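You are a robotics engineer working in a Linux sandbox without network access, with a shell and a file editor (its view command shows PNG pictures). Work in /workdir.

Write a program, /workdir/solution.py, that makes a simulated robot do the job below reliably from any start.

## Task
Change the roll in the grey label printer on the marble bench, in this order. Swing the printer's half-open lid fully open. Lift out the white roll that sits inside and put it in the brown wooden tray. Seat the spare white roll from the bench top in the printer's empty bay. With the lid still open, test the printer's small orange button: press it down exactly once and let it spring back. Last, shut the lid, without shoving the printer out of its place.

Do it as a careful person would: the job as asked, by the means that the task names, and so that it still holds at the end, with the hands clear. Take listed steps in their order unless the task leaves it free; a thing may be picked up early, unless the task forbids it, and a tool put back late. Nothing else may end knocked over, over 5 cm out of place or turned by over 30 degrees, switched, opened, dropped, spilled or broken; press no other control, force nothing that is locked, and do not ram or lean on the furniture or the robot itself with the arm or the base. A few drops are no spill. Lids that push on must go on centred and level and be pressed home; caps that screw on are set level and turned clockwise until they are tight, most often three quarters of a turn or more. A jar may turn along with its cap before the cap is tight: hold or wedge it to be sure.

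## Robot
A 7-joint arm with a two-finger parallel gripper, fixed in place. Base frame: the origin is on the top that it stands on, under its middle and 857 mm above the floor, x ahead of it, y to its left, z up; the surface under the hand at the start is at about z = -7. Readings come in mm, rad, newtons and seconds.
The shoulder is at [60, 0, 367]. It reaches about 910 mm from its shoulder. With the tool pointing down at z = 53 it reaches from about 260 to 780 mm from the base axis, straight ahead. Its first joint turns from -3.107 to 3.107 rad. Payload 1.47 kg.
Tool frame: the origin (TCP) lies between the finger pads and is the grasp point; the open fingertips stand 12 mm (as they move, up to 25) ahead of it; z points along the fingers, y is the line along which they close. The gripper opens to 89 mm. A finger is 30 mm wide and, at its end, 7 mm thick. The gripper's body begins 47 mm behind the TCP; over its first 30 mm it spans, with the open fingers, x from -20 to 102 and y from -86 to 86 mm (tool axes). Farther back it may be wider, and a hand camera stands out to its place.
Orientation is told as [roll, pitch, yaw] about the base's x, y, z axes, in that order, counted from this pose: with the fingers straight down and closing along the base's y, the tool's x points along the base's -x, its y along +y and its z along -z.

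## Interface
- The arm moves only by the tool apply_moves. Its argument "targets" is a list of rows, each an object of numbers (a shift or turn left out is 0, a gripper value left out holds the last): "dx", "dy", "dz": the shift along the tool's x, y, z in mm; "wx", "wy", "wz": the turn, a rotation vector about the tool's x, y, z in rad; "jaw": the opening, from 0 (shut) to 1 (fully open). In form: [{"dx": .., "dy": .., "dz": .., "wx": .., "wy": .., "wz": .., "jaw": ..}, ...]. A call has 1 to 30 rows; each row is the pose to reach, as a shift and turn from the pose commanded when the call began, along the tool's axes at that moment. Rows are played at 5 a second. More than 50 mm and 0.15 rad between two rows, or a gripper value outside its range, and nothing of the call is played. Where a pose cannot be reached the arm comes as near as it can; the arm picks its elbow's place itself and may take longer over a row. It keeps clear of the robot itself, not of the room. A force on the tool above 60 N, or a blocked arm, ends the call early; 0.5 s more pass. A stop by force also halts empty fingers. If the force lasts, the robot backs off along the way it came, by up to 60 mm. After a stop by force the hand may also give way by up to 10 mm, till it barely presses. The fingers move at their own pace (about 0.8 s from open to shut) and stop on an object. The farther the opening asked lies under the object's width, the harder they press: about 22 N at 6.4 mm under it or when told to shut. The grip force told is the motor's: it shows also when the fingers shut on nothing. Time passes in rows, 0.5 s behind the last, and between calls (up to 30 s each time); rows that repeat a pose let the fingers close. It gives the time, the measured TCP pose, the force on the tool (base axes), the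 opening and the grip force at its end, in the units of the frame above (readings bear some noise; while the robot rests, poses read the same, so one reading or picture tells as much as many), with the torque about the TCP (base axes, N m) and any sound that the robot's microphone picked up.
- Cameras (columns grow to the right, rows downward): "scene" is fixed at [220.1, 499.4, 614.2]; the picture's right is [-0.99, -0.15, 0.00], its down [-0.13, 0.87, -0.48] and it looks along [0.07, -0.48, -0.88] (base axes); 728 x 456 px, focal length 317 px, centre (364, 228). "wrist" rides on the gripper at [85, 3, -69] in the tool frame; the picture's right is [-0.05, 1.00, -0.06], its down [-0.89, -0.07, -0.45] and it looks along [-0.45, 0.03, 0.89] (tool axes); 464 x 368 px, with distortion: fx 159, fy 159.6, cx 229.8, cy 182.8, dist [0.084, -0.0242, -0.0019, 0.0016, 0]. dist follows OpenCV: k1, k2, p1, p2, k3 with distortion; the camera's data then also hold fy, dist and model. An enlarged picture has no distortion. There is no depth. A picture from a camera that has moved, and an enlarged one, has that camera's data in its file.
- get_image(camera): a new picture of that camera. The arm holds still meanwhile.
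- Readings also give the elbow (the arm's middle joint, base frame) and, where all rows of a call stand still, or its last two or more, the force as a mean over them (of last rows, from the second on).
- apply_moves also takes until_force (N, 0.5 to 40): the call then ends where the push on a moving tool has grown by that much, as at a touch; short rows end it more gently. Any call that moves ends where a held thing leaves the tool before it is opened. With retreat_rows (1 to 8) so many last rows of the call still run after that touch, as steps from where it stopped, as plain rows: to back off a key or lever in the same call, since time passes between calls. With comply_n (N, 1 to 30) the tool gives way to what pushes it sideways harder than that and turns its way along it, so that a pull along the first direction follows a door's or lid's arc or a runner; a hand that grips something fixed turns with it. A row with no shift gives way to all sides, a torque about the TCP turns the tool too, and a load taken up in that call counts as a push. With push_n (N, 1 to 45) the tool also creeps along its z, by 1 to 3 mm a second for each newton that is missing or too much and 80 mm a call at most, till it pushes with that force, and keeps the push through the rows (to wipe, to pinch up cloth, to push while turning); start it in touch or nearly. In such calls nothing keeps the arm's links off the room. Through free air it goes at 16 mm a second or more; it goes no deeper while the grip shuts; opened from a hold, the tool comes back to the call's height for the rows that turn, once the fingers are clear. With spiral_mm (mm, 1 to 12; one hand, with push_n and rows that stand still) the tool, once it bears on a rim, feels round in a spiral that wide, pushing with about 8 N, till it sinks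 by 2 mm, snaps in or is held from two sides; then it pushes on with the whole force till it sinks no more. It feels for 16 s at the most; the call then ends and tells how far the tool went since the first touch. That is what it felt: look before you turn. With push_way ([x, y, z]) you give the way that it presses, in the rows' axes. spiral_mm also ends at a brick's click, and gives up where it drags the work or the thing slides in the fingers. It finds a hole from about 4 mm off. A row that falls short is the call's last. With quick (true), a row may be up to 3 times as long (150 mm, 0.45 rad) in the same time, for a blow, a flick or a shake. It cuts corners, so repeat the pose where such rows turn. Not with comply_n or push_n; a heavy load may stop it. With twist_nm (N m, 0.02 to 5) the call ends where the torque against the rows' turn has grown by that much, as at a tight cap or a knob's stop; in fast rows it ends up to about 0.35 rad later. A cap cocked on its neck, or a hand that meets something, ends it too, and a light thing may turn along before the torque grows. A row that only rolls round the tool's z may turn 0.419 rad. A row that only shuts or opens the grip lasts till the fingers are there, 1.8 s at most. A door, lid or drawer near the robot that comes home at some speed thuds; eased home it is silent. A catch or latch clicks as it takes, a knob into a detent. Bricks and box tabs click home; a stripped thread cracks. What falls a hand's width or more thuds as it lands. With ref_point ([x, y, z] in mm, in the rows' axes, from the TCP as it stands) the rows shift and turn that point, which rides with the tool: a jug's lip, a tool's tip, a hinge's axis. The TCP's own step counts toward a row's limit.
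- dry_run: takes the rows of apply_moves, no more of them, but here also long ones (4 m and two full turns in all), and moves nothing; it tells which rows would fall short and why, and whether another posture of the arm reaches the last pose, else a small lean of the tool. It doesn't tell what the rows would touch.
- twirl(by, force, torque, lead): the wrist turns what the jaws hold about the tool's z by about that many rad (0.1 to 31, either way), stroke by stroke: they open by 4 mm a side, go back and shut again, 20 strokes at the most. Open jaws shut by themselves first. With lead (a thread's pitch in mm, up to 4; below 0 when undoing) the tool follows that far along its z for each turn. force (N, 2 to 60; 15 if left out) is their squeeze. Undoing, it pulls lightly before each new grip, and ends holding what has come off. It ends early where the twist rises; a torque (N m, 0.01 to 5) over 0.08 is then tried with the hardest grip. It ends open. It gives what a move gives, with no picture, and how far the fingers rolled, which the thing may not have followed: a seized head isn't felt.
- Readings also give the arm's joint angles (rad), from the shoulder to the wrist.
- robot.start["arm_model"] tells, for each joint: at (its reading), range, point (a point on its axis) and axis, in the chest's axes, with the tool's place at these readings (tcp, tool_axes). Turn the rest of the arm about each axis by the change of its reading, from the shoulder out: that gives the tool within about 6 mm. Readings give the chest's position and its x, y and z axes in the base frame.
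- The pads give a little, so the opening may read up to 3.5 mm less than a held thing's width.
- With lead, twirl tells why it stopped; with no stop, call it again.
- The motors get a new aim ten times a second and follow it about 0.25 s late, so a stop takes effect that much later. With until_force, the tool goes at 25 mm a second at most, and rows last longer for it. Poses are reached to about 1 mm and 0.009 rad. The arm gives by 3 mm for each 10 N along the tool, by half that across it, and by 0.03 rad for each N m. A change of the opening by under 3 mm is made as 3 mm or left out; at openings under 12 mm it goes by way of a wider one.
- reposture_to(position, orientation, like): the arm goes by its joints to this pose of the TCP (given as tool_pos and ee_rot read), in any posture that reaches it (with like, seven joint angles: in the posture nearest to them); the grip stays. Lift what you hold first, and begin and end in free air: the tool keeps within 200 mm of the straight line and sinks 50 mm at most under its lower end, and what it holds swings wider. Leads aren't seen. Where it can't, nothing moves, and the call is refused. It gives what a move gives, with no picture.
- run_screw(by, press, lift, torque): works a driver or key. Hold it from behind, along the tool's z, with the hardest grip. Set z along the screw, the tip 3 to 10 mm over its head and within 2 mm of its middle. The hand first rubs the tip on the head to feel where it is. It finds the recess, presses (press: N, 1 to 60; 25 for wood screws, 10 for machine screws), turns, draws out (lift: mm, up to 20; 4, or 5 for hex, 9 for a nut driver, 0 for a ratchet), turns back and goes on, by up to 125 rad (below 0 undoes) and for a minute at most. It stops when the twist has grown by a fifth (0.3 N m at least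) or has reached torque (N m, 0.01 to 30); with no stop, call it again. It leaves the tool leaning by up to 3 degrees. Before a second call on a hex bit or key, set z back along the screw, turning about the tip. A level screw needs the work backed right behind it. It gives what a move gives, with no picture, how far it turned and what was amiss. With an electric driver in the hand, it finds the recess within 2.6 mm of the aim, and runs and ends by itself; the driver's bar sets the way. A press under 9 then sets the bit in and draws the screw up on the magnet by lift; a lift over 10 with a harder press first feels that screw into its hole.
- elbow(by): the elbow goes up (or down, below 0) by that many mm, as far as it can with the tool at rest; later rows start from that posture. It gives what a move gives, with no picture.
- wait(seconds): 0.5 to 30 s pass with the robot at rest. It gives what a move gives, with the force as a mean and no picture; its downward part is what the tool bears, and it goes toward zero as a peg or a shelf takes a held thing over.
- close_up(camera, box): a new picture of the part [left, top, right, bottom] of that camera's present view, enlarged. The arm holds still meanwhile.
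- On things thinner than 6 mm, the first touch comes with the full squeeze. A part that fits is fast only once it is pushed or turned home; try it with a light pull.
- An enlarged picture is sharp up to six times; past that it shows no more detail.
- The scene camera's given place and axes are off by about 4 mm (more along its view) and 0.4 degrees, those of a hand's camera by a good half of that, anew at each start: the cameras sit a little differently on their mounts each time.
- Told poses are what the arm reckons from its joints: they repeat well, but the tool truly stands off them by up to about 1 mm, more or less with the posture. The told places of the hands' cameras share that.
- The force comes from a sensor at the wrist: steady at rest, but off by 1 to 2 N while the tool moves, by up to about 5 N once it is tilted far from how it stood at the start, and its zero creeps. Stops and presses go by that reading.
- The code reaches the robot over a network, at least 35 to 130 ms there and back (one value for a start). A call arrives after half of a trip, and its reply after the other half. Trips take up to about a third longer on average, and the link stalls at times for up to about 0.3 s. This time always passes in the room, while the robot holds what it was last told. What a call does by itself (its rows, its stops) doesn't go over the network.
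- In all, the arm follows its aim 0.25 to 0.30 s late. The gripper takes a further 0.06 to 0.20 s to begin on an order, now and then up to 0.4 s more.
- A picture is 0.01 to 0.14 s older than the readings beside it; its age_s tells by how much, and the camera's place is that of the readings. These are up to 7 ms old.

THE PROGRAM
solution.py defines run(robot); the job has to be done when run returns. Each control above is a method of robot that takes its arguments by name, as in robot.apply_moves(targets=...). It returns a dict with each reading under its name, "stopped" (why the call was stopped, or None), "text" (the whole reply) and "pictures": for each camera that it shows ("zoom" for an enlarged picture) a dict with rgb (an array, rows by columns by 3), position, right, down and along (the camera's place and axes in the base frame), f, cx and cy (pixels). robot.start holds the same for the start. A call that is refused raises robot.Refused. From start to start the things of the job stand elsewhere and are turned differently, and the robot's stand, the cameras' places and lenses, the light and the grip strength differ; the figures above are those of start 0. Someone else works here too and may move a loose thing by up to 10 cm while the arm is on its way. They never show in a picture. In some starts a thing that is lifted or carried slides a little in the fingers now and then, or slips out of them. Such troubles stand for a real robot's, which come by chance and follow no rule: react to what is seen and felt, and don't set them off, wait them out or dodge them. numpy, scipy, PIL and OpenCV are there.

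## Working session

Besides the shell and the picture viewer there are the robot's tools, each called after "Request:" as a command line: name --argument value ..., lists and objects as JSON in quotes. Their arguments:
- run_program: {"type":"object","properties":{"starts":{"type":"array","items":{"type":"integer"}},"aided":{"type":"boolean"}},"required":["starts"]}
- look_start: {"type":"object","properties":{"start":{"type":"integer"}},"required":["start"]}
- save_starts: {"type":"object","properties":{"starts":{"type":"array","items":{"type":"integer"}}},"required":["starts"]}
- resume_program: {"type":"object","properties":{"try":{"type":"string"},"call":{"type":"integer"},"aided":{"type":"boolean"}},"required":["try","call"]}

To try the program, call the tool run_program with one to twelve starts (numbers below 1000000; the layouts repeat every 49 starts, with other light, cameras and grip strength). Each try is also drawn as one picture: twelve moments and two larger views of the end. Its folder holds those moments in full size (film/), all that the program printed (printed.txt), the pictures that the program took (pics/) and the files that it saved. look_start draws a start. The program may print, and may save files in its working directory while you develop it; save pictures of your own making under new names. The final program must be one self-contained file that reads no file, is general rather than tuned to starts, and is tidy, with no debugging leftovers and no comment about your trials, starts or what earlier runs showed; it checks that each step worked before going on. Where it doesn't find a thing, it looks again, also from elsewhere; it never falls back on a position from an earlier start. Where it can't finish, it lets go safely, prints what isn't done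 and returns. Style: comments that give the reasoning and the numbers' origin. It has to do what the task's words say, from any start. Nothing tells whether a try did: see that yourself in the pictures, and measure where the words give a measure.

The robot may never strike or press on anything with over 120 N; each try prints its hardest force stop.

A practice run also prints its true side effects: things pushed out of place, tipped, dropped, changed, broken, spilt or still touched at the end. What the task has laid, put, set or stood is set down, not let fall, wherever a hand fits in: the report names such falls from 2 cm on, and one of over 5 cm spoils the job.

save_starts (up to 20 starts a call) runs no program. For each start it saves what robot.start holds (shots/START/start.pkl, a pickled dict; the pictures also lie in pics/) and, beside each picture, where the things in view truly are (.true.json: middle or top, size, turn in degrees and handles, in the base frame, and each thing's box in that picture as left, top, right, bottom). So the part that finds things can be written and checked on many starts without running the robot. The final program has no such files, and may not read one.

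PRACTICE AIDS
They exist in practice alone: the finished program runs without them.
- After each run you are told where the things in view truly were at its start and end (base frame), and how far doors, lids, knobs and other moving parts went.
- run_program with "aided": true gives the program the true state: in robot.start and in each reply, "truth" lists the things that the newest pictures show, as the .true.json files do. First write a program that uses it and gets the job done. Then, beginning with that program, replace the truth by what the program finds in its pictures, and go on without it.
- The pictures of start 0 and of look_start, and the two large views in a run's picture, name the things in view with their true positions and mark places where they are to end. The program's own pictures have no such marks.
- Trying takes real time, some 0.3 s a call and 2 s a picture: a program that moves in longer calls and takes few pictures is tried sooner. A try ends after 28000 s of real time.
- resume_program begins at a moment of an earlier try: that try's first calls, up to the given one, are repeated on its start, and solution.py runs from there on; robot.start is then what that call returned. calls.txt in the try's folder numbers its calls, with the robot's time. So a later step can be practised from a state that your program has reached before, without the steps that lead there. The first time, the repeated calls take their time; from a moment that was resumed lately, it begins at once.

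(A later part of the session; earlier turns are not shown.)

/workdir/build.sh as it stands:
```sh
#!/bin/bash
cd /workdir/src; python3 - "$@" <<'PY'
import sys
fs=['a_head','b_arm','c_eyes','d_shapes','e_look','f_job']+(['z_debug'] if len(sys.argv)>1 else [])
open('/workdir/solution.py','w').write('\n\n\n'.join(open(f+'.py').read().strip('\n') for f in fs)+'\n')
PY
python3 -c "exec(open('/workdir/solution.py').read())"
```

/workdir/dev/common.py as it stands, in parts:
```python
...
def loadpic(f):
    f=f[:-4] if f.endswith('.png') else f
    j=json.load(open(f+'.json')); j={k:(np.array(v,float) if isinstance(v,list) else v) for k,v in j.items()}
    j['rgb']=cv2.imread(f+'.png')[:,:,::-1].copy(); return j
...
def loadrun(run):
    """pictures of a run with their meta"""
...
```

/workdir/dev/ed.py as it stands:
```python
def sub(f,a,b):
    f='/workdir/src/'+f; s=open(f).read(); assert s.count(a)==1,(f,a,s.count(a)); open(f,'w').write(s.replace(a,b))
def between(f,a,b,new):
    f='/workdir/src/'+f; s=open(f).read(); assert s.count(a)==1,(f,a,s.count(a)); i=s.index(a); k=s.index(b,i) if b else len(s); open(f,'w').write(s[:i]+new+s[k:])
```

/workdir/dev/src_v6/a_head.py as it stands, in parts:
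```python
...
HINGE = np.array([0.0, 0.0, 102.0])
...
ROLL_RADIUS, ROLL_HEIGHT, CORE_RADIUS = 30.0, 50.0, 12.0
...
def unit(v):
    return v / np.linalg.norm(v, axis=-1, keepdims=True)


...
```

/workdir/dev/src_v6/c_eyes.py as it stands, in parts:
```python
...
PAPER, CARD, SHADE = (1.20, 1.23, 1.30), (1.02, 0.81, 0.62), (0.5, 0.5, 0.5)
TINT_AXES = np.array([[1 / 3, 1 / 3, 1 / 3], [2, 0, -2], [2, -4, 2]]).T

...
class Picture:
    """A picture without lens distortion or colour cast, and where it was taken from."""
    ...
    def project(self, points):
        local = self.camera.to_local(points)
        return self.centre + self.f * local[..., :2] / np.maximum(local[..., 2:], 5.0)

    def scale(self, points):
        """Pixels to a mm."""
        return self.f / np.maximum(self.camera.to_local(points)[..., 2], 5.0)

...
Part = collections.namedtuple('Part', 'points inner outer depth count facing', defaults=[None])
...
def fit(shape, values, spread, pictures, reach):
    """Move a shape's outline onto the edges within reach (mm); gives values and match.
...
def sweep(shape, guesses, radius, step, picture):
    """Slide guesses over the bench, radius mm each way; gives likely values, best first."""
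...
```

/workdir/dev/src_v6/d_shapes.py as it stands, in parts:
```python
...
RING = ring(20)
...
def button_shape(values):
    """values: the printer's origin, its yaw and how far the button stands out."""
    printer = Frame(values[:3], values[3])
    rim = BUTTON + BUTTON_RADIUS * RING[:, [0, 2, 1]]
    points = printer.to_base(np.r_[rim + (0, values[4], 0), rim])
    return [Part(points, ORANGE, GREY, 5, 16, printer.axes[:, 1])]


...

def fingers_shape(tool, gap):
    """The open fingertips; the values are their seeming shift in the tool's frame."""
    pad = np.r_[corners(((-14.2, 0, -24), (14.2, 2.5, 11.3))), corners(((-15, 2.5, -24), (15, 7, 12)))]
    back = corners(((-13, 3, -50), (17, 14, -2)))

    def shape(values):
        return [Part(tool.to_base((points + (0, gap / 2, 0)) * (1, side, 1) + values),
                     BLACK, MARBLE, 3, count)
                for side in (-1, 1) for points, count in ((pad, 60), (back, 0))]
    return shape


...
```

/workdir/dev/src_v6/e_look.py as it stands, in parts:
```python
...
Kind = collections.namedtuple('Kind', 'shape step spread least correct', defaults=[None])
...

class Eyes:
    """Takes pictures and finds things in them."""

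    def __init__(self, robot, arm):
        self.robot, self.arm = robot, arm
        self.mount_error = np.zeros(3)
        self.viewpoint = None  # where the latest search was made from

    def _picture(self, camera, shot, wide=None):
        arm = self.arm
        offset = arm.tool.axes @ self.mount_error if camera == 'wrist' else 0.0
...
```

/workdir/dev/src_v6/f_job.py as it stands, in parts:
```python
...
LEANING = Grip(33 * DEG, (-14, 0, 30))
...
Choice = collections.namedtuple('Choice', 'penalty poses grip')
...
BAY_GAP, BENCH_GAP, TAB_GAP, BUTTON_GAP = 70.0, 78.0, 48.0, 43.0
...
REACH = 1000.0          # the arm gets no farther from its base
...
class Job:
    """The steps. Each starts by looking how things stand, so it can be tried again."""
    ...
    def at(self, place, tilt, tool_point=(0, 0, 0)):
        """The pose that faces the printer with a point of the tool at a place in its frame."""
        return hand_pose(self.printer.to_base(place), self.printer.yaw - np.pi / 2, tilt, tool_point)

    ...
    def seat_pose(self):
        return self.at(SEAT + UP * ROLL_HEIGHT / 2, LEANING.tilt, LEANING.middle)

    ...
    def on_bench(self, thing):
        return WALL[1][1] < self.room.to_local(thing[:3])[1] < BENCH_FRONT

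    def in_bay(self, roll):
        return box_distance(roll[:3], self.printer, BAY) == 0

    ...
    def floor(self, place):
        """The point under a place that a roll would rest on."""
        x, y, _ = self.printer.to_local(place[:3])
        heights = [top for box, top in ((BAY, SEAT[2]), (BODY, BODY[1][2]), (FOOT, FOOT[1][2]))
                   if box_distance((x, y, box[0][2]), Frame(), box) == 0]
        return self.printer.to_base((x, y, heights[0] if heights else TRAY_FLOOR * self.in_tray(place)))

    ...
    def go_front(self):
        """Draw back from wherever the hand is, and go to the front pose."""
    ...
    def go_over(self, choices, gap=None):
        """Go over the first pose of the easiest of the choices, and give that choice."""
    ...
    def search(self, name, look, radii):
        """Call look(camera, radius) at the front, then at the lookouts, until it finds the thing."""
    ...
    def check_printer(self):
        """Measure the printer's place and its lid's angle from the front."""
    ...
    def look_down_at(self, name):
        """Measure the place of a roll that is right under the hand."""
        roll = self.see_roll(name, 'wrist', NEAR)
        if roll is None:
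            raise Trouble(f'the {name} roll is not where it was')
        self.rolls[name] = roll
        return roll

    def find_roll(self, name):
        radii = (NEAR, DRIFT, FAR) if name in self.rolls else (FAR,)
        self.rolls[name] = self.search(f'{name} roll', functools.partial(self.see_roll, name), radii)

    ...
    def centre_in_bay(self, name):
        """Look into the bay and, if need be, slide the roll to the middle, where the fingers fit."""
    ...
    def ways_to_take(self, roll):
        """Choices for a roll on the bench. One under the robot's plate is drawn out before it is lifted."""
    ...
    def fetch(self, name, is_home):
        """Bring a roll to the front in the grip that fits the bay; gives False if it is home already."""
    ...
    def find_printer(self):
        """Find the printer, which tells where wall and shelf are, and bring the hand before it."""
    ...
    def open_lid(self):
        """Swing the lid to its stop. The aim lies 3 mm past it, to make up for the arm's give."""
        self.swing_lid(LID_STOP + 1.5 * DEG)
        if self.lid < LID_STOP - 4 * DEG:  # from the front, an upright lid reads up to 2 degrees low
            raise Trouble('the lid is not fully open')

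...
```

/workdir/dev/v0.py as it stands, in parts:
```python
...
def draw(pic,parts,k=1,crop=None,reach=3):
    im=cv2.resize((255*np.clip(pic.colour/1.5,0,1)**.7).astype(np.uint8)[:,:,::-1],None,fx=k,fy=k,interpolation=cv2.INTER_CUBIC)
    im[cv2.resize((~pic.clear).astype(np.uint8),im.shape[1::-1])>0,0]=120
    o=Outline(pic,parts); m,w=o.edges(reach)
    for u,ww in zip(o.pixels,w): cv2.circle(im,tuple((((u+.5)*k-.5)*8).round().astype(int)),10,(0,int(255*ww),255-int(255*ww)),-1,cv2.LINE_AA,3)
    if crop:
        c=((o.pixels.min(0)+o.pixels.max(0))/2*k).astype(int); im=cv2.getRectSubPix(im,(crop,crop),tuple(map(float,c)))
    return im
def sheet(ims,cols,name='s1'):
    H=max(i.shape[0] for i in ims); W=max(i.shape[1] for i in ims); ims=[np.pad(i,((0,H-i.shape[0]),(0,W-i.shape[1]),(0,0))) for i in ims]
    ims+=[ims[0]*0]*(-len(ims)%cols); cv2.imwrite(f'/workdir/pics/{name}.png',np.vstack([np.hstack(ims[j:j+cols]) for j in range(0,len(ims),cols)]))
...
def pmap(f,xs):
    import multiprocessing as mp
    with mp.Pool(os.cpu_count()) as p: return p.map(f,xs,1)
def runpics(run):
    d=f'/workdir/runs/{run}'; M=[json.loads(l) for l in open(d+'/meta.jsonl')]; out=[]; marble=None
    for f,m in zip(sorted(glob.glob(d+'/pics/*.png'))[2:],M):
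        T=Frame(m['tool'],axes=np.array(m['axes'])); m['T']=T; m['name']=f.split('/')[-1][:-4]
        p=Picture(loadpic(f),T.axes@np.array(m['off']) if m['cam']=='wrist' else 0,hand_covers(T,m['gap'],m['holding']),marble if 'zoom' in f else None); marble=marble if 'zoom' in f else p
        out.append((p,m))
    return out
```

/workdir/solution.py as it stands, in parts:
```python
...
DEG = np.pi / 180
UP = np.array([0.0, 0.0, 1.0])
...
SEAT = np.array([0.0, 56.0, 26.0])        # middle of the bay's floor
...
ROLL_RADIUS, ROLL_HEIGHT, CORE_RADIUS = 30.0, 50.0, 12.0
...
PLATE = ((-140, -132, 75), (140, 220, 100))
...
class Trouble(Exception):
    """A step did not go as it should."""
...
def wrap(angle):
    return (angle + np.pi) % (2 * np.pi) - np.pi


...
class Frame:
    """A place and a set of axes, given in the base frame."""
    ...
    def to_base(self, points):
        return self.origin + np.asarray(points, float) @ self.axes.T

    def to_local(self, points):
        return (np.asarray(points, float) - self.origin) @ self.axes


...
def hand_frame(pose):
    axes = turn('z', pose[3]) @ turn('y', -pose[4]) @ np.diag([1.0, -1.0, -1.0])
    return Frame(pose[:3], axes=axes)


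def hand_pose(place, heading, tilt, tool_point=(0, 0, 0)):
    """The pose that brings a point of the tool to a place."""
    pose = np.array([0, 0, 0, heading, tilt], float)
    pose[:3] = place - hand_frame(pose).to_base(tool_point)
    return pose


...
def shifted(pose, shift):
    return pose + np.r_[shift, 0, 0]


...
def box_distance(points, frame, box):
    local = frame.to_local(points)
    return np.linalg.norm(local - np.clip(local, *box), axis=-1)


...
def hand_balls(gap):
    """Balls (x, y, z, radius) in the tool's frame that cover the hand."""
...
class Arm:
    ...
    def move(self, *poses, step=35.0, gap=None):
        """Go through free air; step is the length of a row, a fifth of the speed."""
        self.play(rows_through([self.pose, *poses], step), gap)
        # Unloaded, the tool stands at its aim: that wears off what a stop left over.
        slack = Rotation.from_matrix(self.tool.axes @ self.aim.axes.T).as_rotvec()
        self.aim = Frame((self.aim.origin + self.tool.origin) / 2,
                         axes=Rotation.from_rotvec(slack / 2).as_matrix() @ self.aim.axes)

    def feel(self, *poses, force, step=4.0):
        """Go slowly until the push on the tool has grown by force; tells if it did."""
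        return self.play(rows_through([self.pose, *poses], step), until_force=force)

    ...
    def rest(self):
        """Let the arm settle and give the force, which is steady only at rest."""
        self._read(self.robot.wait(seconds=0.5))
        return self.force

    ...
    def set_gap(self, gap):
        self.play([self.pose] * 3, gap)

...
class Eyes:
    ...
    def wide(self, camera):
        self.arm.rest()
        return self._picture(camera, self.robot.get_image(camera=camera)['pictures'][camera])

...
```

View /workdir/pics/s1.png

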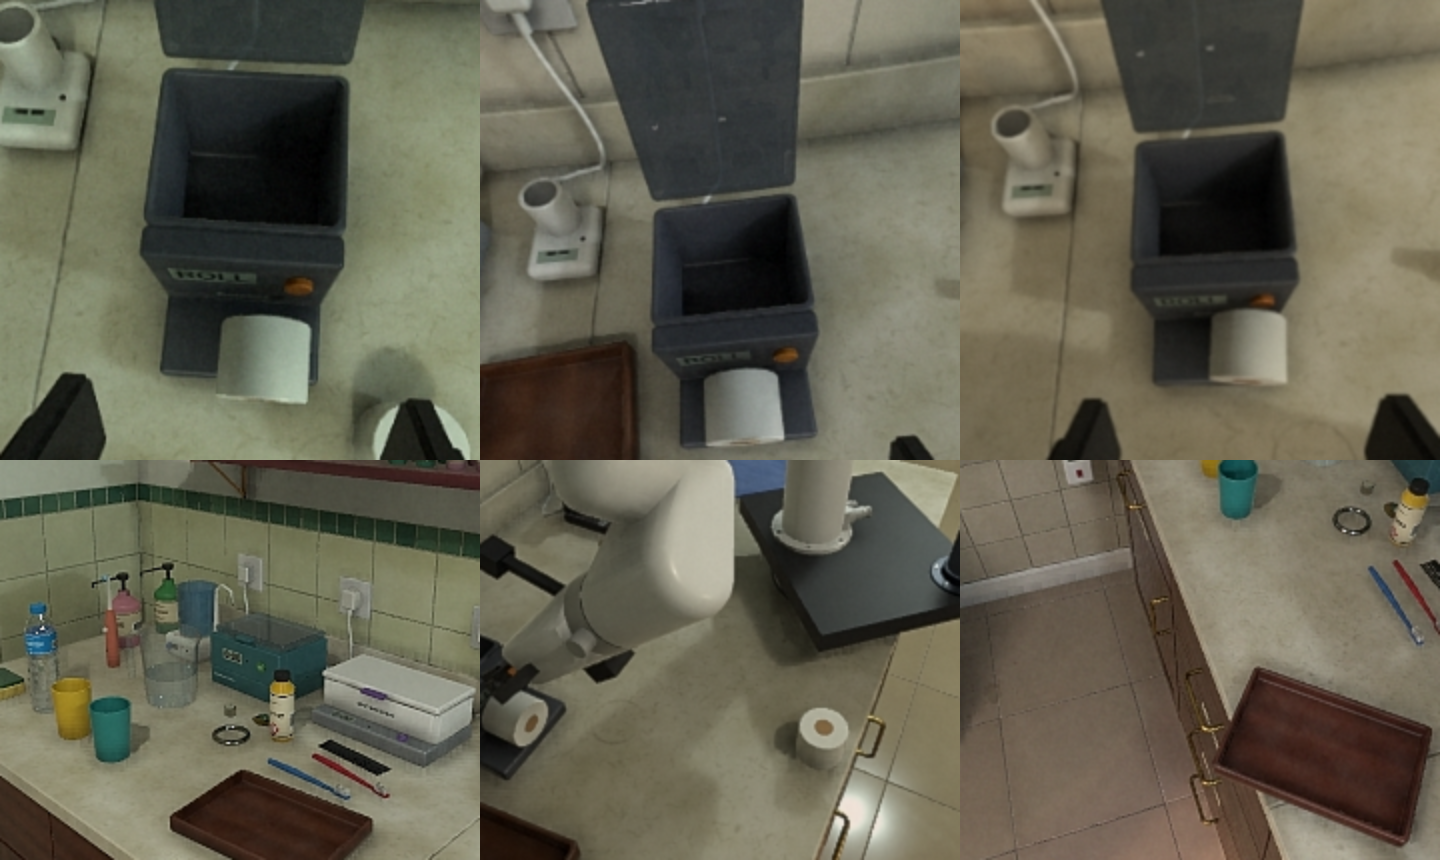

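```bash
cd /workdir/dev && python3 - <<'E'
from ed import *
between('f_job.py','    def pick_up(self, name):','    def note_loss','''    def grasp(self, name, pose, grip, gap, out=(0, 0, 0)):
        """Come down on a roll, by way of a place that lies out from it, and shut the fingers on it."""
        arm, balls, entry = self.arm, hand_balls(gap), shifted(pose, out)
        if (box_distance(hand_frame(pose).to_base(balls[:, :3]), Frame(), PLATE) < balls[:, 3] + 2).any():
            raise Trouble(f"the {name} roll is too far under the robot's plate")
        arm.move(shifted(entry, UP * 28), step=15)
        try:
            if arm.feel(entry, pose, force=4) and np.linalg.norm((arm.pose - pose)[:3]) > 5:
                raise Trouble('the fingers met something on their way to the roll')
            arm.set_gap(0)
            if not arm.holding:
                arm.set_gap(gap)
                raise Trouble('the fingers missed the roll')
            self.held, self.grip = name, grip
        finally:
            if np.any(out):
                raised = shifted(arm.pose, UP * 4)
                arm.move(raised, np.r_[entry[:2], raised[2] + 4, pose[3:]], step=12)

    def pick_up(self, name):
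        if self.in_bay(self.rolls[name]):
            grip, gap, out, heading = LEANING, BAY_GAP, np.zeros(3), self.seat_pose()[3]
            self.centre_in_bay(name)
            # The fingers have 5 mm to the roll and as much to the walls: share what it is off.
            roll = self.printer.to_base(self.printer.to_local(self.rolls[name]) * (0.5, 1, 1))
        else:
            _, (entry, pose), grip = self.go_over(list(self.ways_to_take(self.rolls[name])), BENCH_GAP)
            gap, out, heading = BENCH_GAP, (entry - pose)[:3], pose[3]
            roll = self.look_down_at(name)
        pose = hand_pose(self.floor(roll) + UP * ROLL_HEIGHT / 2, heading, grip.tilt, grip.middle)
        self.grasp(name, pose, grip, gap, out)

    def pick_up_lying(self, name, roll):
        """Take a roll that lies on its side from one end; a quarter turn of the hand stands it up."""
        choices = [Choice(0, [hand_pose(roll[:3], roll[3] + end, grip.tilt + np.pi / 2, grip.middle)], grip)
                   for grip in (FAR_BACKWARD, BACKWARD) for end in (0, np.pi)]
        _, (pose,), grip = self.go_over(choices, BENCH_GAP)
        self.eyes.wide('wrist')
        self.grasp(name, pose, grip, BENCH_GAP)

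''')
E
cat > drop_test.py <<'E'

def _true_roll(job):
    for k in range(2):
        for cam in ('wrist','scene'):
            job.eyes.wide(cam); job.arm.rest()
            rs=[t for t in D['truth'] if t['name']=='label roll' and np.linalg.norm(np.array(t['centre'])-job.rolls['spare'])>25]
            if rs: return rs[0]
def run(robot):
    job=Job(robot); arm=job.arm
    job.find_printer(); job.open_lid()
    job.rolls['old']=job.printer.to_base(SEAT + UP * ROLL_HEIGHT / 2); job.find_roll('spare')
    job.tray = job.search('tray', job.see_tray, [REACH])
    for y in YS[int(abs(robot.start['tool_pos'][0])*10)%len(YS)] if 0 else YS:
        job.fetch('old',lambda r:False)
        f=(y-56)/(212-56)
        pose=job.at((0,y,158),(33+15*f)*DEG,LEANING.middle)
        arm.move(pose); arm.set_gap(70); robot.wait(seconds=2); job.held=None
        job.go_front(); D['tag']='drop'
        t=_true_roll(job); LOG('DROP',round(y),t and (t['tilt'],round(wrap(t['yaw']*DEG-job.printer.yaw)/DEG),job.printer.to_local(t['centre'])))
        if t is None: break
        job.rolls['old']=np.array(t['centre']); job.check_printer()
        if 80<t['tilt']<100 and not job.in_bay(job.rolls['old']):
            D['tag']='lying'; job.pick_up_lying('old',np.r_[t['centre'],t['yaw']*DEG+np.pi/2] if abs(np.sin(t['yaw']*DEG-job.printer.yaw))<.3 else np.r_[t['centre'],job.printer.yaw+np.pi/2])
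        elif 10<t['tilt']<170: break
YS=[140,175,200,210,195,118,85,95,102]
E
cd ..; bash build.sh debug; cat dev/drop_test.py >> solution.py
```

```text
(no output)
```

Request:
run_program --starts '[150,151]' --aided true

```text
start 150: the program crashed; ended at 135 s after 120 calls; force stops 0; side effects: none; picture: runs/040_start150/film.png
truly, at the start (base frame, mm): label printer lid middle [631.0, 97.0, 151.0], turned to 51.4 degrees (shut 0.0, open 105.0); label roll middle [613.0, 114.0, 51.0], turned -133.0 degrees; amenity tray top [620.0, 348.0, 7.0], turned -38.0 degrees; label roll middle [173.0, 316.0, 25.0], turned -8.0 degrees; print button middle [531.0, 142.0, 75.0], slid to -0.0 (shut 0.0, open 3.0)
truly, at the end (base frame, mm): label printer lid middle [672.0, 62.0, 156.0], turned to 105.0 degrees (shut 0.0, open 105.0); label roll middle [323.0, 231.0, 25.0], turned -106.0 degrees; amenity tray top [620.0, 348.0, 7.0], turned -38.0 degrees; label roll middle [173.0, 316.0, 25.0], turned -8.0 degrees; print button middle [534.0, 141.0, 75.0], slid to -0.0 (shut 0.0, open 3.0); label printer middle [586.0, 141.0, 50.0], turned -133.0 degrees; amenity tray middle [620.0, 348.0, 14.0], turned -38.0 degrees; wrapped jasmine soap middle [322.0, 13.0, 9.0], turned -120.0 degrees; spares drawer middle [300.0, 258.0, -179.0], slid to 0.0 (shut 0.0, open 336.0); mini shampoo bottle middle [377.0, -93.0, 40.0], turned -125.0 degrees; label printer cord middle [738.0, 23.0, 47.0]; toothbrush charger middle [825.0, 182.0, 31.0], turned -133.0 degrees
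truly, parts that move: label printer lid turns from 0 (shut) to 105 (open) degrees: 51.4 at the start, 51.4 to 105 on the way, 105 at the end; print button slides from 0 (shut) to 3 (open) mm: -0 at the start, -0 to -0 on the way, -0 at the end; spares drawer slides from 0 (shut) to 336 (open) mm: 0 at the start, 0 to 0 on the way, 0 at the end; steriliser box start button slides from 0 (shut) to 3 (open) mm: -0 at the start, -0 to -0 on the way, -0 at the end
Traceback (most recent call last):
  File "solution.py", line 1354, in run
    job.fetch('old',lambda r:False)
    ~~~~~~~~~^^^^^^^^^^^^^^^^^^^^^^
  File "solution.py", line 1012, in fetch
    self.pick_up(name)
    ~~~~~~~~~~~~^^^^^^
  File "solution.py", line 987, in pick_up
    roll = self.look_down_at(name)
  File "solution.py", line 915, in look_down_at
    raise Trouble(f'the {name} roll is not where it was')
<run_path>.Trouble: the old roll is not where it was

start 151: the program crashed; ended at 273 s after 243 calls; force stops 0; side effects: label roll tipped; label roll was dropped, not set down; picture: runs/040_start151/film.png
truly, at the start (base frame, mm): label printer lid middle [588.0, 59.0, 139.0], turned to 47.6 degrees (shut 0.0, open 105.0); label roll middle [573.0, 76.0, 42.0], turned -137.0 degrees; amenity tray top [448.0, 510.0, -3.0], turned 93.0 degrees; label roll middle [292.0, 352.0, 16.0], turned -94.0 degrees; print button middle [493.0, 108.0, 66.0], slid to -0.0 (shut 0.0, open 3.0)
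truly, at the end (base frame, mm): label printer lid middle [627.0, 18.0, 146.0], turned to 105.0 degrees (shut 0.0, open 105.0); label roll middle [328.0, 114.0, 21.0], turned -133.0 degrees; amenity tray top [448.0, 510.0, -3.0], turned 93.0 degrees; label roll middle [292.0, 352.0, 16.0], turned -94.0 degrees; label printer bay top [574.0, 74.0, 17.0], turned -137.0 degrees; print button middle [494.0, 107.0, 66.0], slid to -0.0 (shut 0.0, open 3.0); label printer middle [547.0, 104.0, 41.0], turned -137.0 degrees; mini shampoo bottle middle [325.0, -86.0, 32.0], turned -134.0 degrees; label printer cord middle [691.0, -24.0, 37.0]; amenity tray middle [448.0, 510.0, 3.0], turned 93.0 degrees; toothbrush charger middle [788.0, 131.0, 21.0], turned -137.0 degrees; label printer plug middle [750.0, -98.0, 161.0], turned -137.0 degrees; spares drawer middle [268.0, 237.0, -189.0], slid to 0.0 (shut 0.0, open 336.0); wrapped jasmine soap middle [218.0, -106.0, -1.0], turned -143.0 degrees; steriliser box start button middle [826.0, 317.0, 25.0], slid to -0.0 (shut 0.0, open 3.0); toothbrush charger plug middle [867.0, 12.0, 161.0], turned -137.0 degrees
truly, parts that move: label printer lid turns from 0 (shut) to 105 (open) degrees: 47.6 at the start, 47.6 to 105 on the way, 105 at the end; print button slides from 0 (shut) to 3 (open) mm: -0 at the start, -0 to -0 on the way, -0 at the end; spares drawer slides from 0 (shut) to 336 (open) mm: 0 at the start, 0 to 0 on the way, 0 at the end; steriliser box start button slides from 0 (shut) to 3 (open) mm: -0 at the start, -0 to -0 on the way, -0 at the end; steriliser box lid turns from 0 (shut) to 105 (open) degrees: -0 at the start, -0 to -0 on the way, -0 at the end
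Traceback (most recent call last):
  File "solution.py", line 1363, in run
    D['tag']='lying'; job.pick_up_lying('old',np.r_[t['centre'],t['yaw']*DEG+np.pi/2] if abs(np.sin(t['yaw']*DEG-job.printer.yaw))<.3 else np.r_[t['centre'],job.printer.yaw+np.pi/2])
                      ~~~~~~~~~~~~~~~~~^^^^^^^^^^^^^^^^^^^^^^^^^^^^^^^^^^^^^^^^^^^^^^^^^^^^^^^^^^^^^^^^^^^^^^^^^^^^^^^^^^^^^^^^^^^^^^^^^^^^^^^^^^^^^^^^^^^^^^^^^^^^^^^^^^^^^^^^^^^^^^^
  File "solution.py", line 995, in pick_up_lying
    _, (pose,), grip = self.go_over(choices, BENCH_GAP)
                       ~~~~~~~~~~~~^^^^^^^^^^^^^^^^^^^^
  File "solution.py", line 1331, in go
    r=_go(self,*a); LOG('   over',[np.r_[p[:3],p[3:]/DEG] for p in r.poses],self.arm.joints); return r
  File "solution.py", line 834, in go_over
    raise Trouble('the hand cannot get there')
<run_path>.Trouble: the hand cannot get there
```

```bash
cd /workdir && bash build.sh; n=$(ls runs | tail -1 | cut -c1-3); grep -h "DROP\|over\|>>" runs/${n}_*/log.txt | grep -v "thud" | cut -c1-170
```

```text
 86.8 DROP 140 (90, 178, array([ -7.9, 161.5,  52.2]))
 94.3    over [array([512.4, 202.9,  58.9, -44. ,  55. ])] [ 1.2  0.7 -0.5  2.1 -1.1  0.8  2.5]
113.8    over [array([408.6, 257.7,  52.5,  -2.9, -35. ])] [ 0.6  0.7 -0.2  1.8  0.4  1.2  0.3]
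132.9    over [array([399.6, 262.4,  57.2, -42.9,  33. ]), array([399.6, 262.4,  57.2, -42.9,  33. ])] [ 1.2  0.4 -0.4  2.3 -0.8  0.6  2.3]
 89.1 DROP 140 (91, -179, array([  1.4, 170.8,  51.2]))
 97.5    over [array([477.1, 179.6,  48.9, -46. ,  55. ])] [ 1.1  0.6 -0.4  2.2 -1.2  0.8  2.7]
118.2    over [array([380. , 232.3,  43.4,  -3.3, -35. ])] [ 0.7  0.6 -0.2  2.   0.5  1.2  0.2]
138.9    over [array([367.1, 242.4,  47.8, -42.4,  33. ]), array([367.1, 242.4,  47.8, -42.4,  33. ])] [ 1.2  0.4 -0.3  2.4 -0.9  0.6  2.5]
161.0 DROP 175 (0, -132, array([  9.6, 175.5,  47.2]))
177.2    over [array([495.6, 170.2,  72.4, -39.1,  33. ]), array([495.6, 170.2,  72.4, -39.1,  33. ])] [ 1.   0.4 -0.5  2.3 -1.   0.4  2.1]
197.8 DROP 200 (90, 179, array([-59.8, 252.2,  31.3]))
206.3    over [array([377.8, 198.3,  28.9, -48. ,  55. ])] [ 1.3  0.6 -0.3  2.3 -1.   0.9  2.8]
227.6    over [array([379.9, 232.5,  43.4,  -3.3, -35. ])] [ 0.8  0.6 -0.3  2.   0.5  1.2  0.2]
247.2    over [array([365.9, 242.4,  47.6, -42.3,  33. ]), array([365.9, 242.4,  47.6, -42.3,  33. ])] [ 1.2  0.4 -0.3  2.4 -0.9  0.6  2.5]
268.0 DROP 210 (90, -176, array([-153.3,  252.8,   31.3]))
```

```bash
cd /workdir/dev && cat v0.py | head -40; cat > w3.py <<'E'
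from q1 import *
def lying_pics(pat):
    out=[]
    for d in sorted(glob.glob('/workdir/runs/'+pat)):
        L=loadrun(os.path.basename(d)); M=[json.loads(l) for l in open(d+'/meta.jsonl')]
        fs=sorted(glob.glob(d+'/pics/*.png'))[2:]
        assert len(fs)==len(M),(len(fs),len(M))
        for i,(f,m) in enumerate(zip(fs,M)):
            out.append((f,m,M[i+1]['truth'] if i+1<len(M) else None))
    return out
if __name__=='__main__':
    T=[]
    for f,m,tr in lying_pics('040_*'):
        if m['cam']=='wrist' and m['tag'] in('drop','lying') and tr:
            r=[t for t in tr if t['name']=='label roll' and 45<t['tilt']<135]
            if r:
                p=Picture(loadpic(f)); px=p.project(np.array(r[0]['centre'])); s=int(60*p.scale(np.array(r[0]['centre'])))
                c=cv2.getRectSubPix(p.colour.astype(np.float32),(2*s,2*s),tuple(map(float,px))); c=cv2.resize(c,(300,300))
                print(f[-35:],'across',c[150,::20].mean(1)); print('   along',c[::20,150].mean(1),c[150,150])
                T.append(np.clip(c[:,:,::-1]*170,0,255))
    while len(T)%4: T.append(T[0]*0)
    cv2.imwrite('/workdir/pics/s1.png',np.vstack([np.hstack(T[i:i+4]) for i in range(0,len(T),4)]))
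E
python3 w3.py
```

```text
import sys,time; sys.path.insert(0,'/workdir/dev')
import os; os.environ['OMP_NUM_THREADS']='1'; os.environ['OPENBLAS_NUM_THREADS']='1'
from common import *
cv2.setNumThreads(1)
for f in ('a_head','b_arm','c_eyes','d_shapes'): exec(compile(open(f'/workdir/src/{f}.py').read(),f,'exec'))
def draw(pic,parts,k=1,crop=None,reach=3):
    im=cv2.resize((255*np.clip(pic.colour/1.5,0,1)**.7).astype(np.uint8)[:,:,::-1],None,fx=k,fy=k,interpolation=cv2.INTER_CUBIC)
    im[cv2.resize((~pic.clear).astype(np.uint8),im.shape[1::-1])>0,0]=120
    o=Outline(pic,parts); m,w=o.edges(reach)
    for u,ww in zip(o.pixels,w): cv2.circle(im,tuple((((u+.5)*k-.5)*8).round().astype(int)),10,(0,int(255*ww),255-int(255*ww)),-1,cv2.LINE_AA,3)
    if crop:
        c=((o.pixels.min(0)+o.pixels.max(0))/2*k).astype(int); im=cv2.getRectSubPix(im,(crop,crop),tuple(map(float,c)))
    return im
def sheet(ims,cols,name='s1'):
    H=max(i.shape[0] for i in ims); W=max(i.shape[1] for i in ims); ims=[np.pad(i,((0,H-i.shape[0]),(0,W-i.shape[1]),(0,0))) for i in ims]
    ims+=[ims[0]*0]*(-len(ims)%cols); cv2.imwrite(f'/workdir/pics/{name}.png',np.vstack([np.hstack(ims[j:j+cols]) for j in range(0,len(ims),cols)]))
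def starttool(d): return Frame(d['tool_pos'],axes=Rotation.from_euler('xyz',d['ee_rot']).as_matrix()@np.diag([-1.,1,-1]))
def pmap(f,xs):
    import multiprocessing as mp
    with mp.Pool(os.cpu_count()) as p: return p.map(f,xs,1)
def runpics(run):
    d=f'/workdir/runs/{run}'; M=[json.loads(l) for l in open(d+'/meta.jsonl')]; out=[]; marble=None
    for f,m in zip(sorted(glob.glob(d+'/pics/*.png'))[2:],M):
        T=Frame(m['tool'],axes=np.array(m['axes'])); m['T']=T; m['name']=f.split('/')[-1][:-4]
        p=Picture(loadpic(f),T.axes@np.array(m['off']) if m['cam']=='wrist' else 0,hand_covers(T,m['gap'],m['holding']),marble if 'zoom' in f else None); marble=marble if 'zoom' in f else p
        out.append((p,m))
    return out
uns/040_start150/pics/088_wrist.png across [0.44 0.31 0.28 0.26 0.59 0.67 0.84 1.   1.11 1.2  1.28 0.79 0.39 0.47 0.83]
   along [0.37 0.38 0.33 0.24 0.96 1.03 1.06 1.06 1.06 1.06 1.05 0.81 0.72 0.89 0.93] [0.99 1.03 1.15]
uns/040_start150/pics/102_wrist.png across [0.34 0.33 0.24 0.3  0.32 0.19 0.69 0.63 1.01 0.12 0.12 1.13 1.26 1.25 1.25]
   along [0.53 0.52 0.48 0.12 0.1  0.36 1.18 0.76 0.82 0.65 0.65 0.65 0.65 0.65 0.65] [0.88 0.88 0.86]
uns/040_start151/pics/088_wrist.png across [0.65 0.45 0.31 0.28 0.66 0.69 0.82 1.   1.12 1.23 1.32 1.27 0.41 0.44 0.5 ]
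   along [0.39 0.37 0.45 0.24 0.96 1.05 1.08 1.06 1.05 0.97 0.81 0.86 0.74 0.81 0.82] [0.99 1.04 1.14]
uns/040_start151/pics/102_wrist.png across [0.8  0.8  0.8  0.82 0.19 0.52 0.66 0.81 1.08 1.1  1.13 1.21 1.2  1.2  1.2 ]
   along [1.11 1.11 0.93 0.87 1.03 1.02 1.01 1.03 0.22 0.35 0.89 0.69 0.7  0.7  0.7 ] [0.13 0.13 0.13]
uns/040_start151/pics/201_wrist.png across [0.75 0.75 0.72 0.57 0.73 0.88 0.95 1.03 1.07 1.11 1.11 1.11 0.79 0.77 0.74]
   along [0.84 0.8  0.77 0.66 0.45 0.87 1.07 1.06 1.06 1.04 1.04 1.04 1.03 0.91 0.88] [1.02 1.05 1.1 ]
uns/040_start151/pics/214_wrist.png across [0.8  0.8  0.8  0.8  0.8  0.87 0.81 0.99 1.01 1.05 1.08 0.83 0.64 0.48 1.02]
   along [1.03 1.03 1.03 1.03 1.03 1.03 1.03 1.03 1.03 1.03 0.63 1.12 1.23 0.92 0.91] [1.03 1.02 1.04]
uns/040_start151/pics/265_wrist.png across [0.8  0.73 0.48 0.22 0.22 0.22 0.21 0.2  0.13 0.23 0.23 0.87 1.07 0.94 1.01]
   along [1.11 1.02 0.93 0.75 0.27 0.24 0.17 0.14 0.2  0.21 0.21 0.2  0.21 0.21 0.2 ] [0.17 0.16 0.16][ WARN:0@0.337] global loadsave.cpp:1063 imwrite_ Unsupported depth image for selected encoder is fallbacked to CV_8U.
```

View /workdir/pics/s1.png

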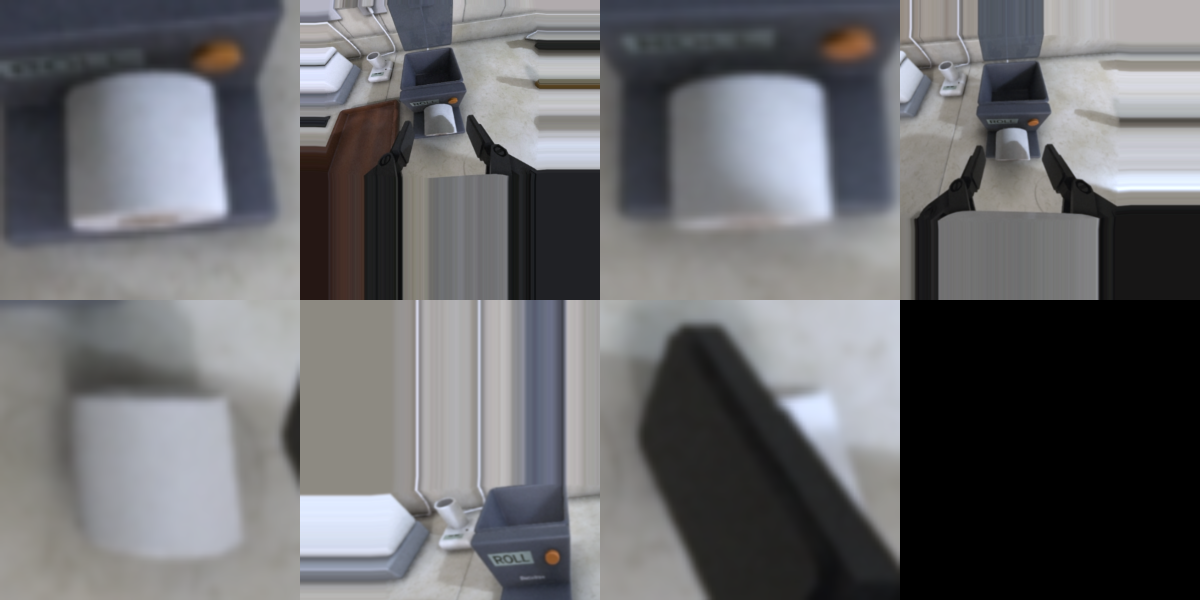

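```bash
cd /workdir/dev && python3 - <<'E'
from ed import *
sub('d_shapes.py','''def fingers_shape(''','''def lying_roll_shape(values):
    """values: the roll's middle and the heading of its axis."""
    roll, circle = Frame(values[:3], values[3]), RING[:, [2, 0, 1]]
    ends = [np.array([side * ROLL_HEIGHT / 2, 0, 0]) for side in (-1, 1)]
    return [Part(roll.to_base(np.vstack([end + ROLL_RADIUS * circle for end in ends])), FLANK, DIM, 7, 48),
            *(Part(roll.to_base(end + CORE_RADIUS * circle), CARD, PAPER, 5, 12, roll.axes @ unit(end))
              for end in ends)]


def fingers_shape(''')
sub('c_eyes.py','TINT_AXES =','FLANK, DIM = (1.0, 1.03, 1.1), (0.8, 0.8, 0.78)  # a roll\'s side, and the marble beside it\nTINT_AXES =')
sub('e_look.py','''

class Eyes''','''
LYING_ROLL = Kind(lying_roll_shape, 6, (8, 8, 2, 0.3), 0.65)


class Eyes''')
sub('e_look.py','stands out\n\nLYING','stands out\nLYING')
E
cat > w4.py <<'E'
from q1 import *
def best(p,c,P,radius):
    k=LYING_ROLL; j=Job.__new__(Job); j.printer=j.room=P; j.tray=None
    ok=lambda v: j.on_bench(v) and abs(v[2]-j.floor(v)[2]-30)<13
    g=[(*c[:2],P.origin[2]+h+30,y) for h in (0,24) for y in np.arange(0,180,20)*DEG]
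    L=list(filter(ok,sweep(k.shape,g,radius,k.step,p)))[:16]
    F=[fit(k.shape,v,k.spread,[p],1.6*k.step) for v in L]; F=[f for f in F if ok(f[0])]
    return max(F,key=lambda f:f[1]) if F else (np.zeros(4),0)
def work(run):
    out=[]; PM=runpics(run); P=None
    for i,(p,m) in enumerate(PM):
        l=[t for t in m['truth'] if t['name']=='label printer lid']
        if l: P=Frame(np.array(l[0]['pivot'])-HINGE,np.arctan2(l[0]['axis'][1],l[0]['axis'][0]))
        if m['cam']!='wrist' or 'zoom' in m['name'] or m['holding']: continue
        tr=[t for mm in (m,PM[min(i+1,len(PM)-1)][1]) for t in mm['truth']]
        ly=[t for t in tr if t['name']=='label roll' and 45<t['tilt']<135]
        if run[:3] in('039','040'):
            if m['tag'] not in ('drop','lying'): continue
        elif len(out)>=1 or i<6: continue
        v,s=best(p,P.to_base((-80,200,0)),P,300)
        near=min(tr,key=lambda t:np.linalg.norm(np.array(t.get('centre',t.get('top')))-v[:3]))
        out.append((s,f"{run} {m['name']} {s:.2f} lying:{len(ly)>0} {P.to_local(v[:3]).round()} yaw {(v[3]-P.yaw)%np.pi/DEG:.0f} {near['name']} tilt {near.get('tilt')} {(v[:3]-near.get('centre',near.get('top'))).round()}",draw(p,lying_roll_shape(v),3,240) if s else None))
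    return out
runs=[os.path.basename(d) for pat in ('039','040','025','024','032') for d in sorted(glob.glob(f'/workdir/runs/{pat}_*')) if not d.endswith('032_start55')]
R=sum(pmap(work,runs),[])
for r in R: print(r[1])
sheet([r[2] for r in R if r[0]][:36],6)
E
time python3 w4.py
```

```text
039_start148 090_wrist 0.84 lying:True [-17. 180.  52.] yaw 90 label roll tilt 91 [0. 0. 1.]
039_start150 090_wrist 0.88 lying:True [  1. 170.  52.] yaw 91 label roll tilt 91 [-1.  2.  1.]
039_start151 090_wrist 0.84 lying:True [-24. 166.  52.] yaw 86 label roll tilt 90 [1. 0. 1.]
040_start150 088_wrist 0.92 lying:True [ -2. 167.  52.] yaw 90 label roll tilt 90 [-0.  4.  1.]
040_start150 102_wrist 0.80 lying:True [ -3. 166.  50.] yaw 90 label roll tilt 90 [-0.  3. -1.]
040_start151 088_wrist 0.89 lying:True [  0. 171.  53.] yaw 91 label roll tilt 91 [-0.  0.  3.]
040_start151 102_wrist 0.78 lying:True [  1. 171.  52.] yaw 90 label roll tilt 91 [0. 0. 2.]
040_start151 160_wrist 0.61 lying:False [ 10. 176.  54.] yaw 77 label roll tilt 0 [0. 1. 8.]
040_start151 201_wrist 0.85 lying:True [-61. 252.  28.] yaw 87 label roll tilt 90 [-0. -0. -2.]
040_start151 214_wrist 0.63 lying:True [-61. 251.  30.] yaw 89 label roll tilt 90 [ 1. -1. -0.]
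040_start151 265_wrist 0.35 lying:True [-314.   52.   30.] yaw 120 mini shampoo bottle tilt 0 [ 23. -56. -11.]
025_start36 069_wrist 0.70 lying:False [ 0. 59. 55.] yaw 178 label roll tilt 0 [-2.  2.  4.]
025_start37 065_wrist 0.48 lying:False [ 4. 38. 54.] yaw 179 label roll tilt 0 [ 14. -11.   3.]
025_start38 064_wrist 0.52 lying:False [-143.  202.   30.] yaw 33 label roll tilt 0 [-2.  5.  5.]
025_start55 048_wrist 0.47 lying:False [ 6. 48. 53.] yaw 8 label roll tilt 0 [10. -1.  2.]
025_start57 063_wrist 0.62 lying:False [-172.  201.   30.] yaw 17 label roll tilt 0 [1. 2. 5.]
025_start65 064_wrist 0.52 lying:False [ 3. 38. 54.] yaw 0 label roll tilt 0 [ 13. -12.   3.]
025_start68 062_wrist 0.49 lying:False [ 4. 37. 54.] yaw 179 label roll tilt 0 [ 16. -10.   3.]
025_start71 068_wrist 0.69 lying:False [ 2. 57. 55.] yaw 133 label roll tilt 0 [1. 1. 4.]
025_start76 069_wrist 0.71 lying:False [-2. 56. 55.] yaw 54 label roll tilt 0 [-2. -2.  4.]
025_start83 059_wrist 0.51 lying:False [ 5. 47. 53.] yaw 10 label roll tilt 0 [ -1. -10.   2.]
024_start25 065_wrist 0.48 lying:False [ 4. 37. 54.] yaw 180 label roll tilt 0 [  5. -18.   3.]
024_start30 067_wrist 0.69 lying:False [ 1. 55. 55.] yaw 84 label roll tilt 0 [-0. -1.  4.]
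024_start31 064_wrist 0.45 lying:False [ 1. 37. 54.] yaw 177 label roll tilt 0 [ 13. -14.   3.]
024_start32 067_wrist 0.50 lying:False [ 6. 51. 53.] yaw 8 label roll tilt 0 [ 7. -5.  2.]
024_start33 063_wrist 0.52 lying:False [ 4. 48. 53.] yaw 179 label roll tilt 0 [ 8. -3.  2.]
024_start35 062_wrist 0.68 lying:False [110. 165.  30.] yaw 127 label roll tilt 0 [-1.  2.  5.]
032_start149 062_wrist 0.50 lying:False [ 3. 38. 54.] yaw 179 label roll tilt 0 [ 14. -11.   3.]
032_start153 062_wrist 0.56 lying:False [ 3. 36. 54.] yaw 176 label roll tilt 0 [ 17. -10.   3.]
032_start162 069_wrist 0.70 lying:False [ 4. 56. 56.] yaw 140 label roll tilt 0 [3. 2. 5.]
032_start64 068_wrist 0.47 lying:False [-0. 37. 54.] yaw 175 label roll tilt 0 [ 12. -14.   3.]
real	0m29.263s
user	0m53.687s
sys	0m2.538s
```

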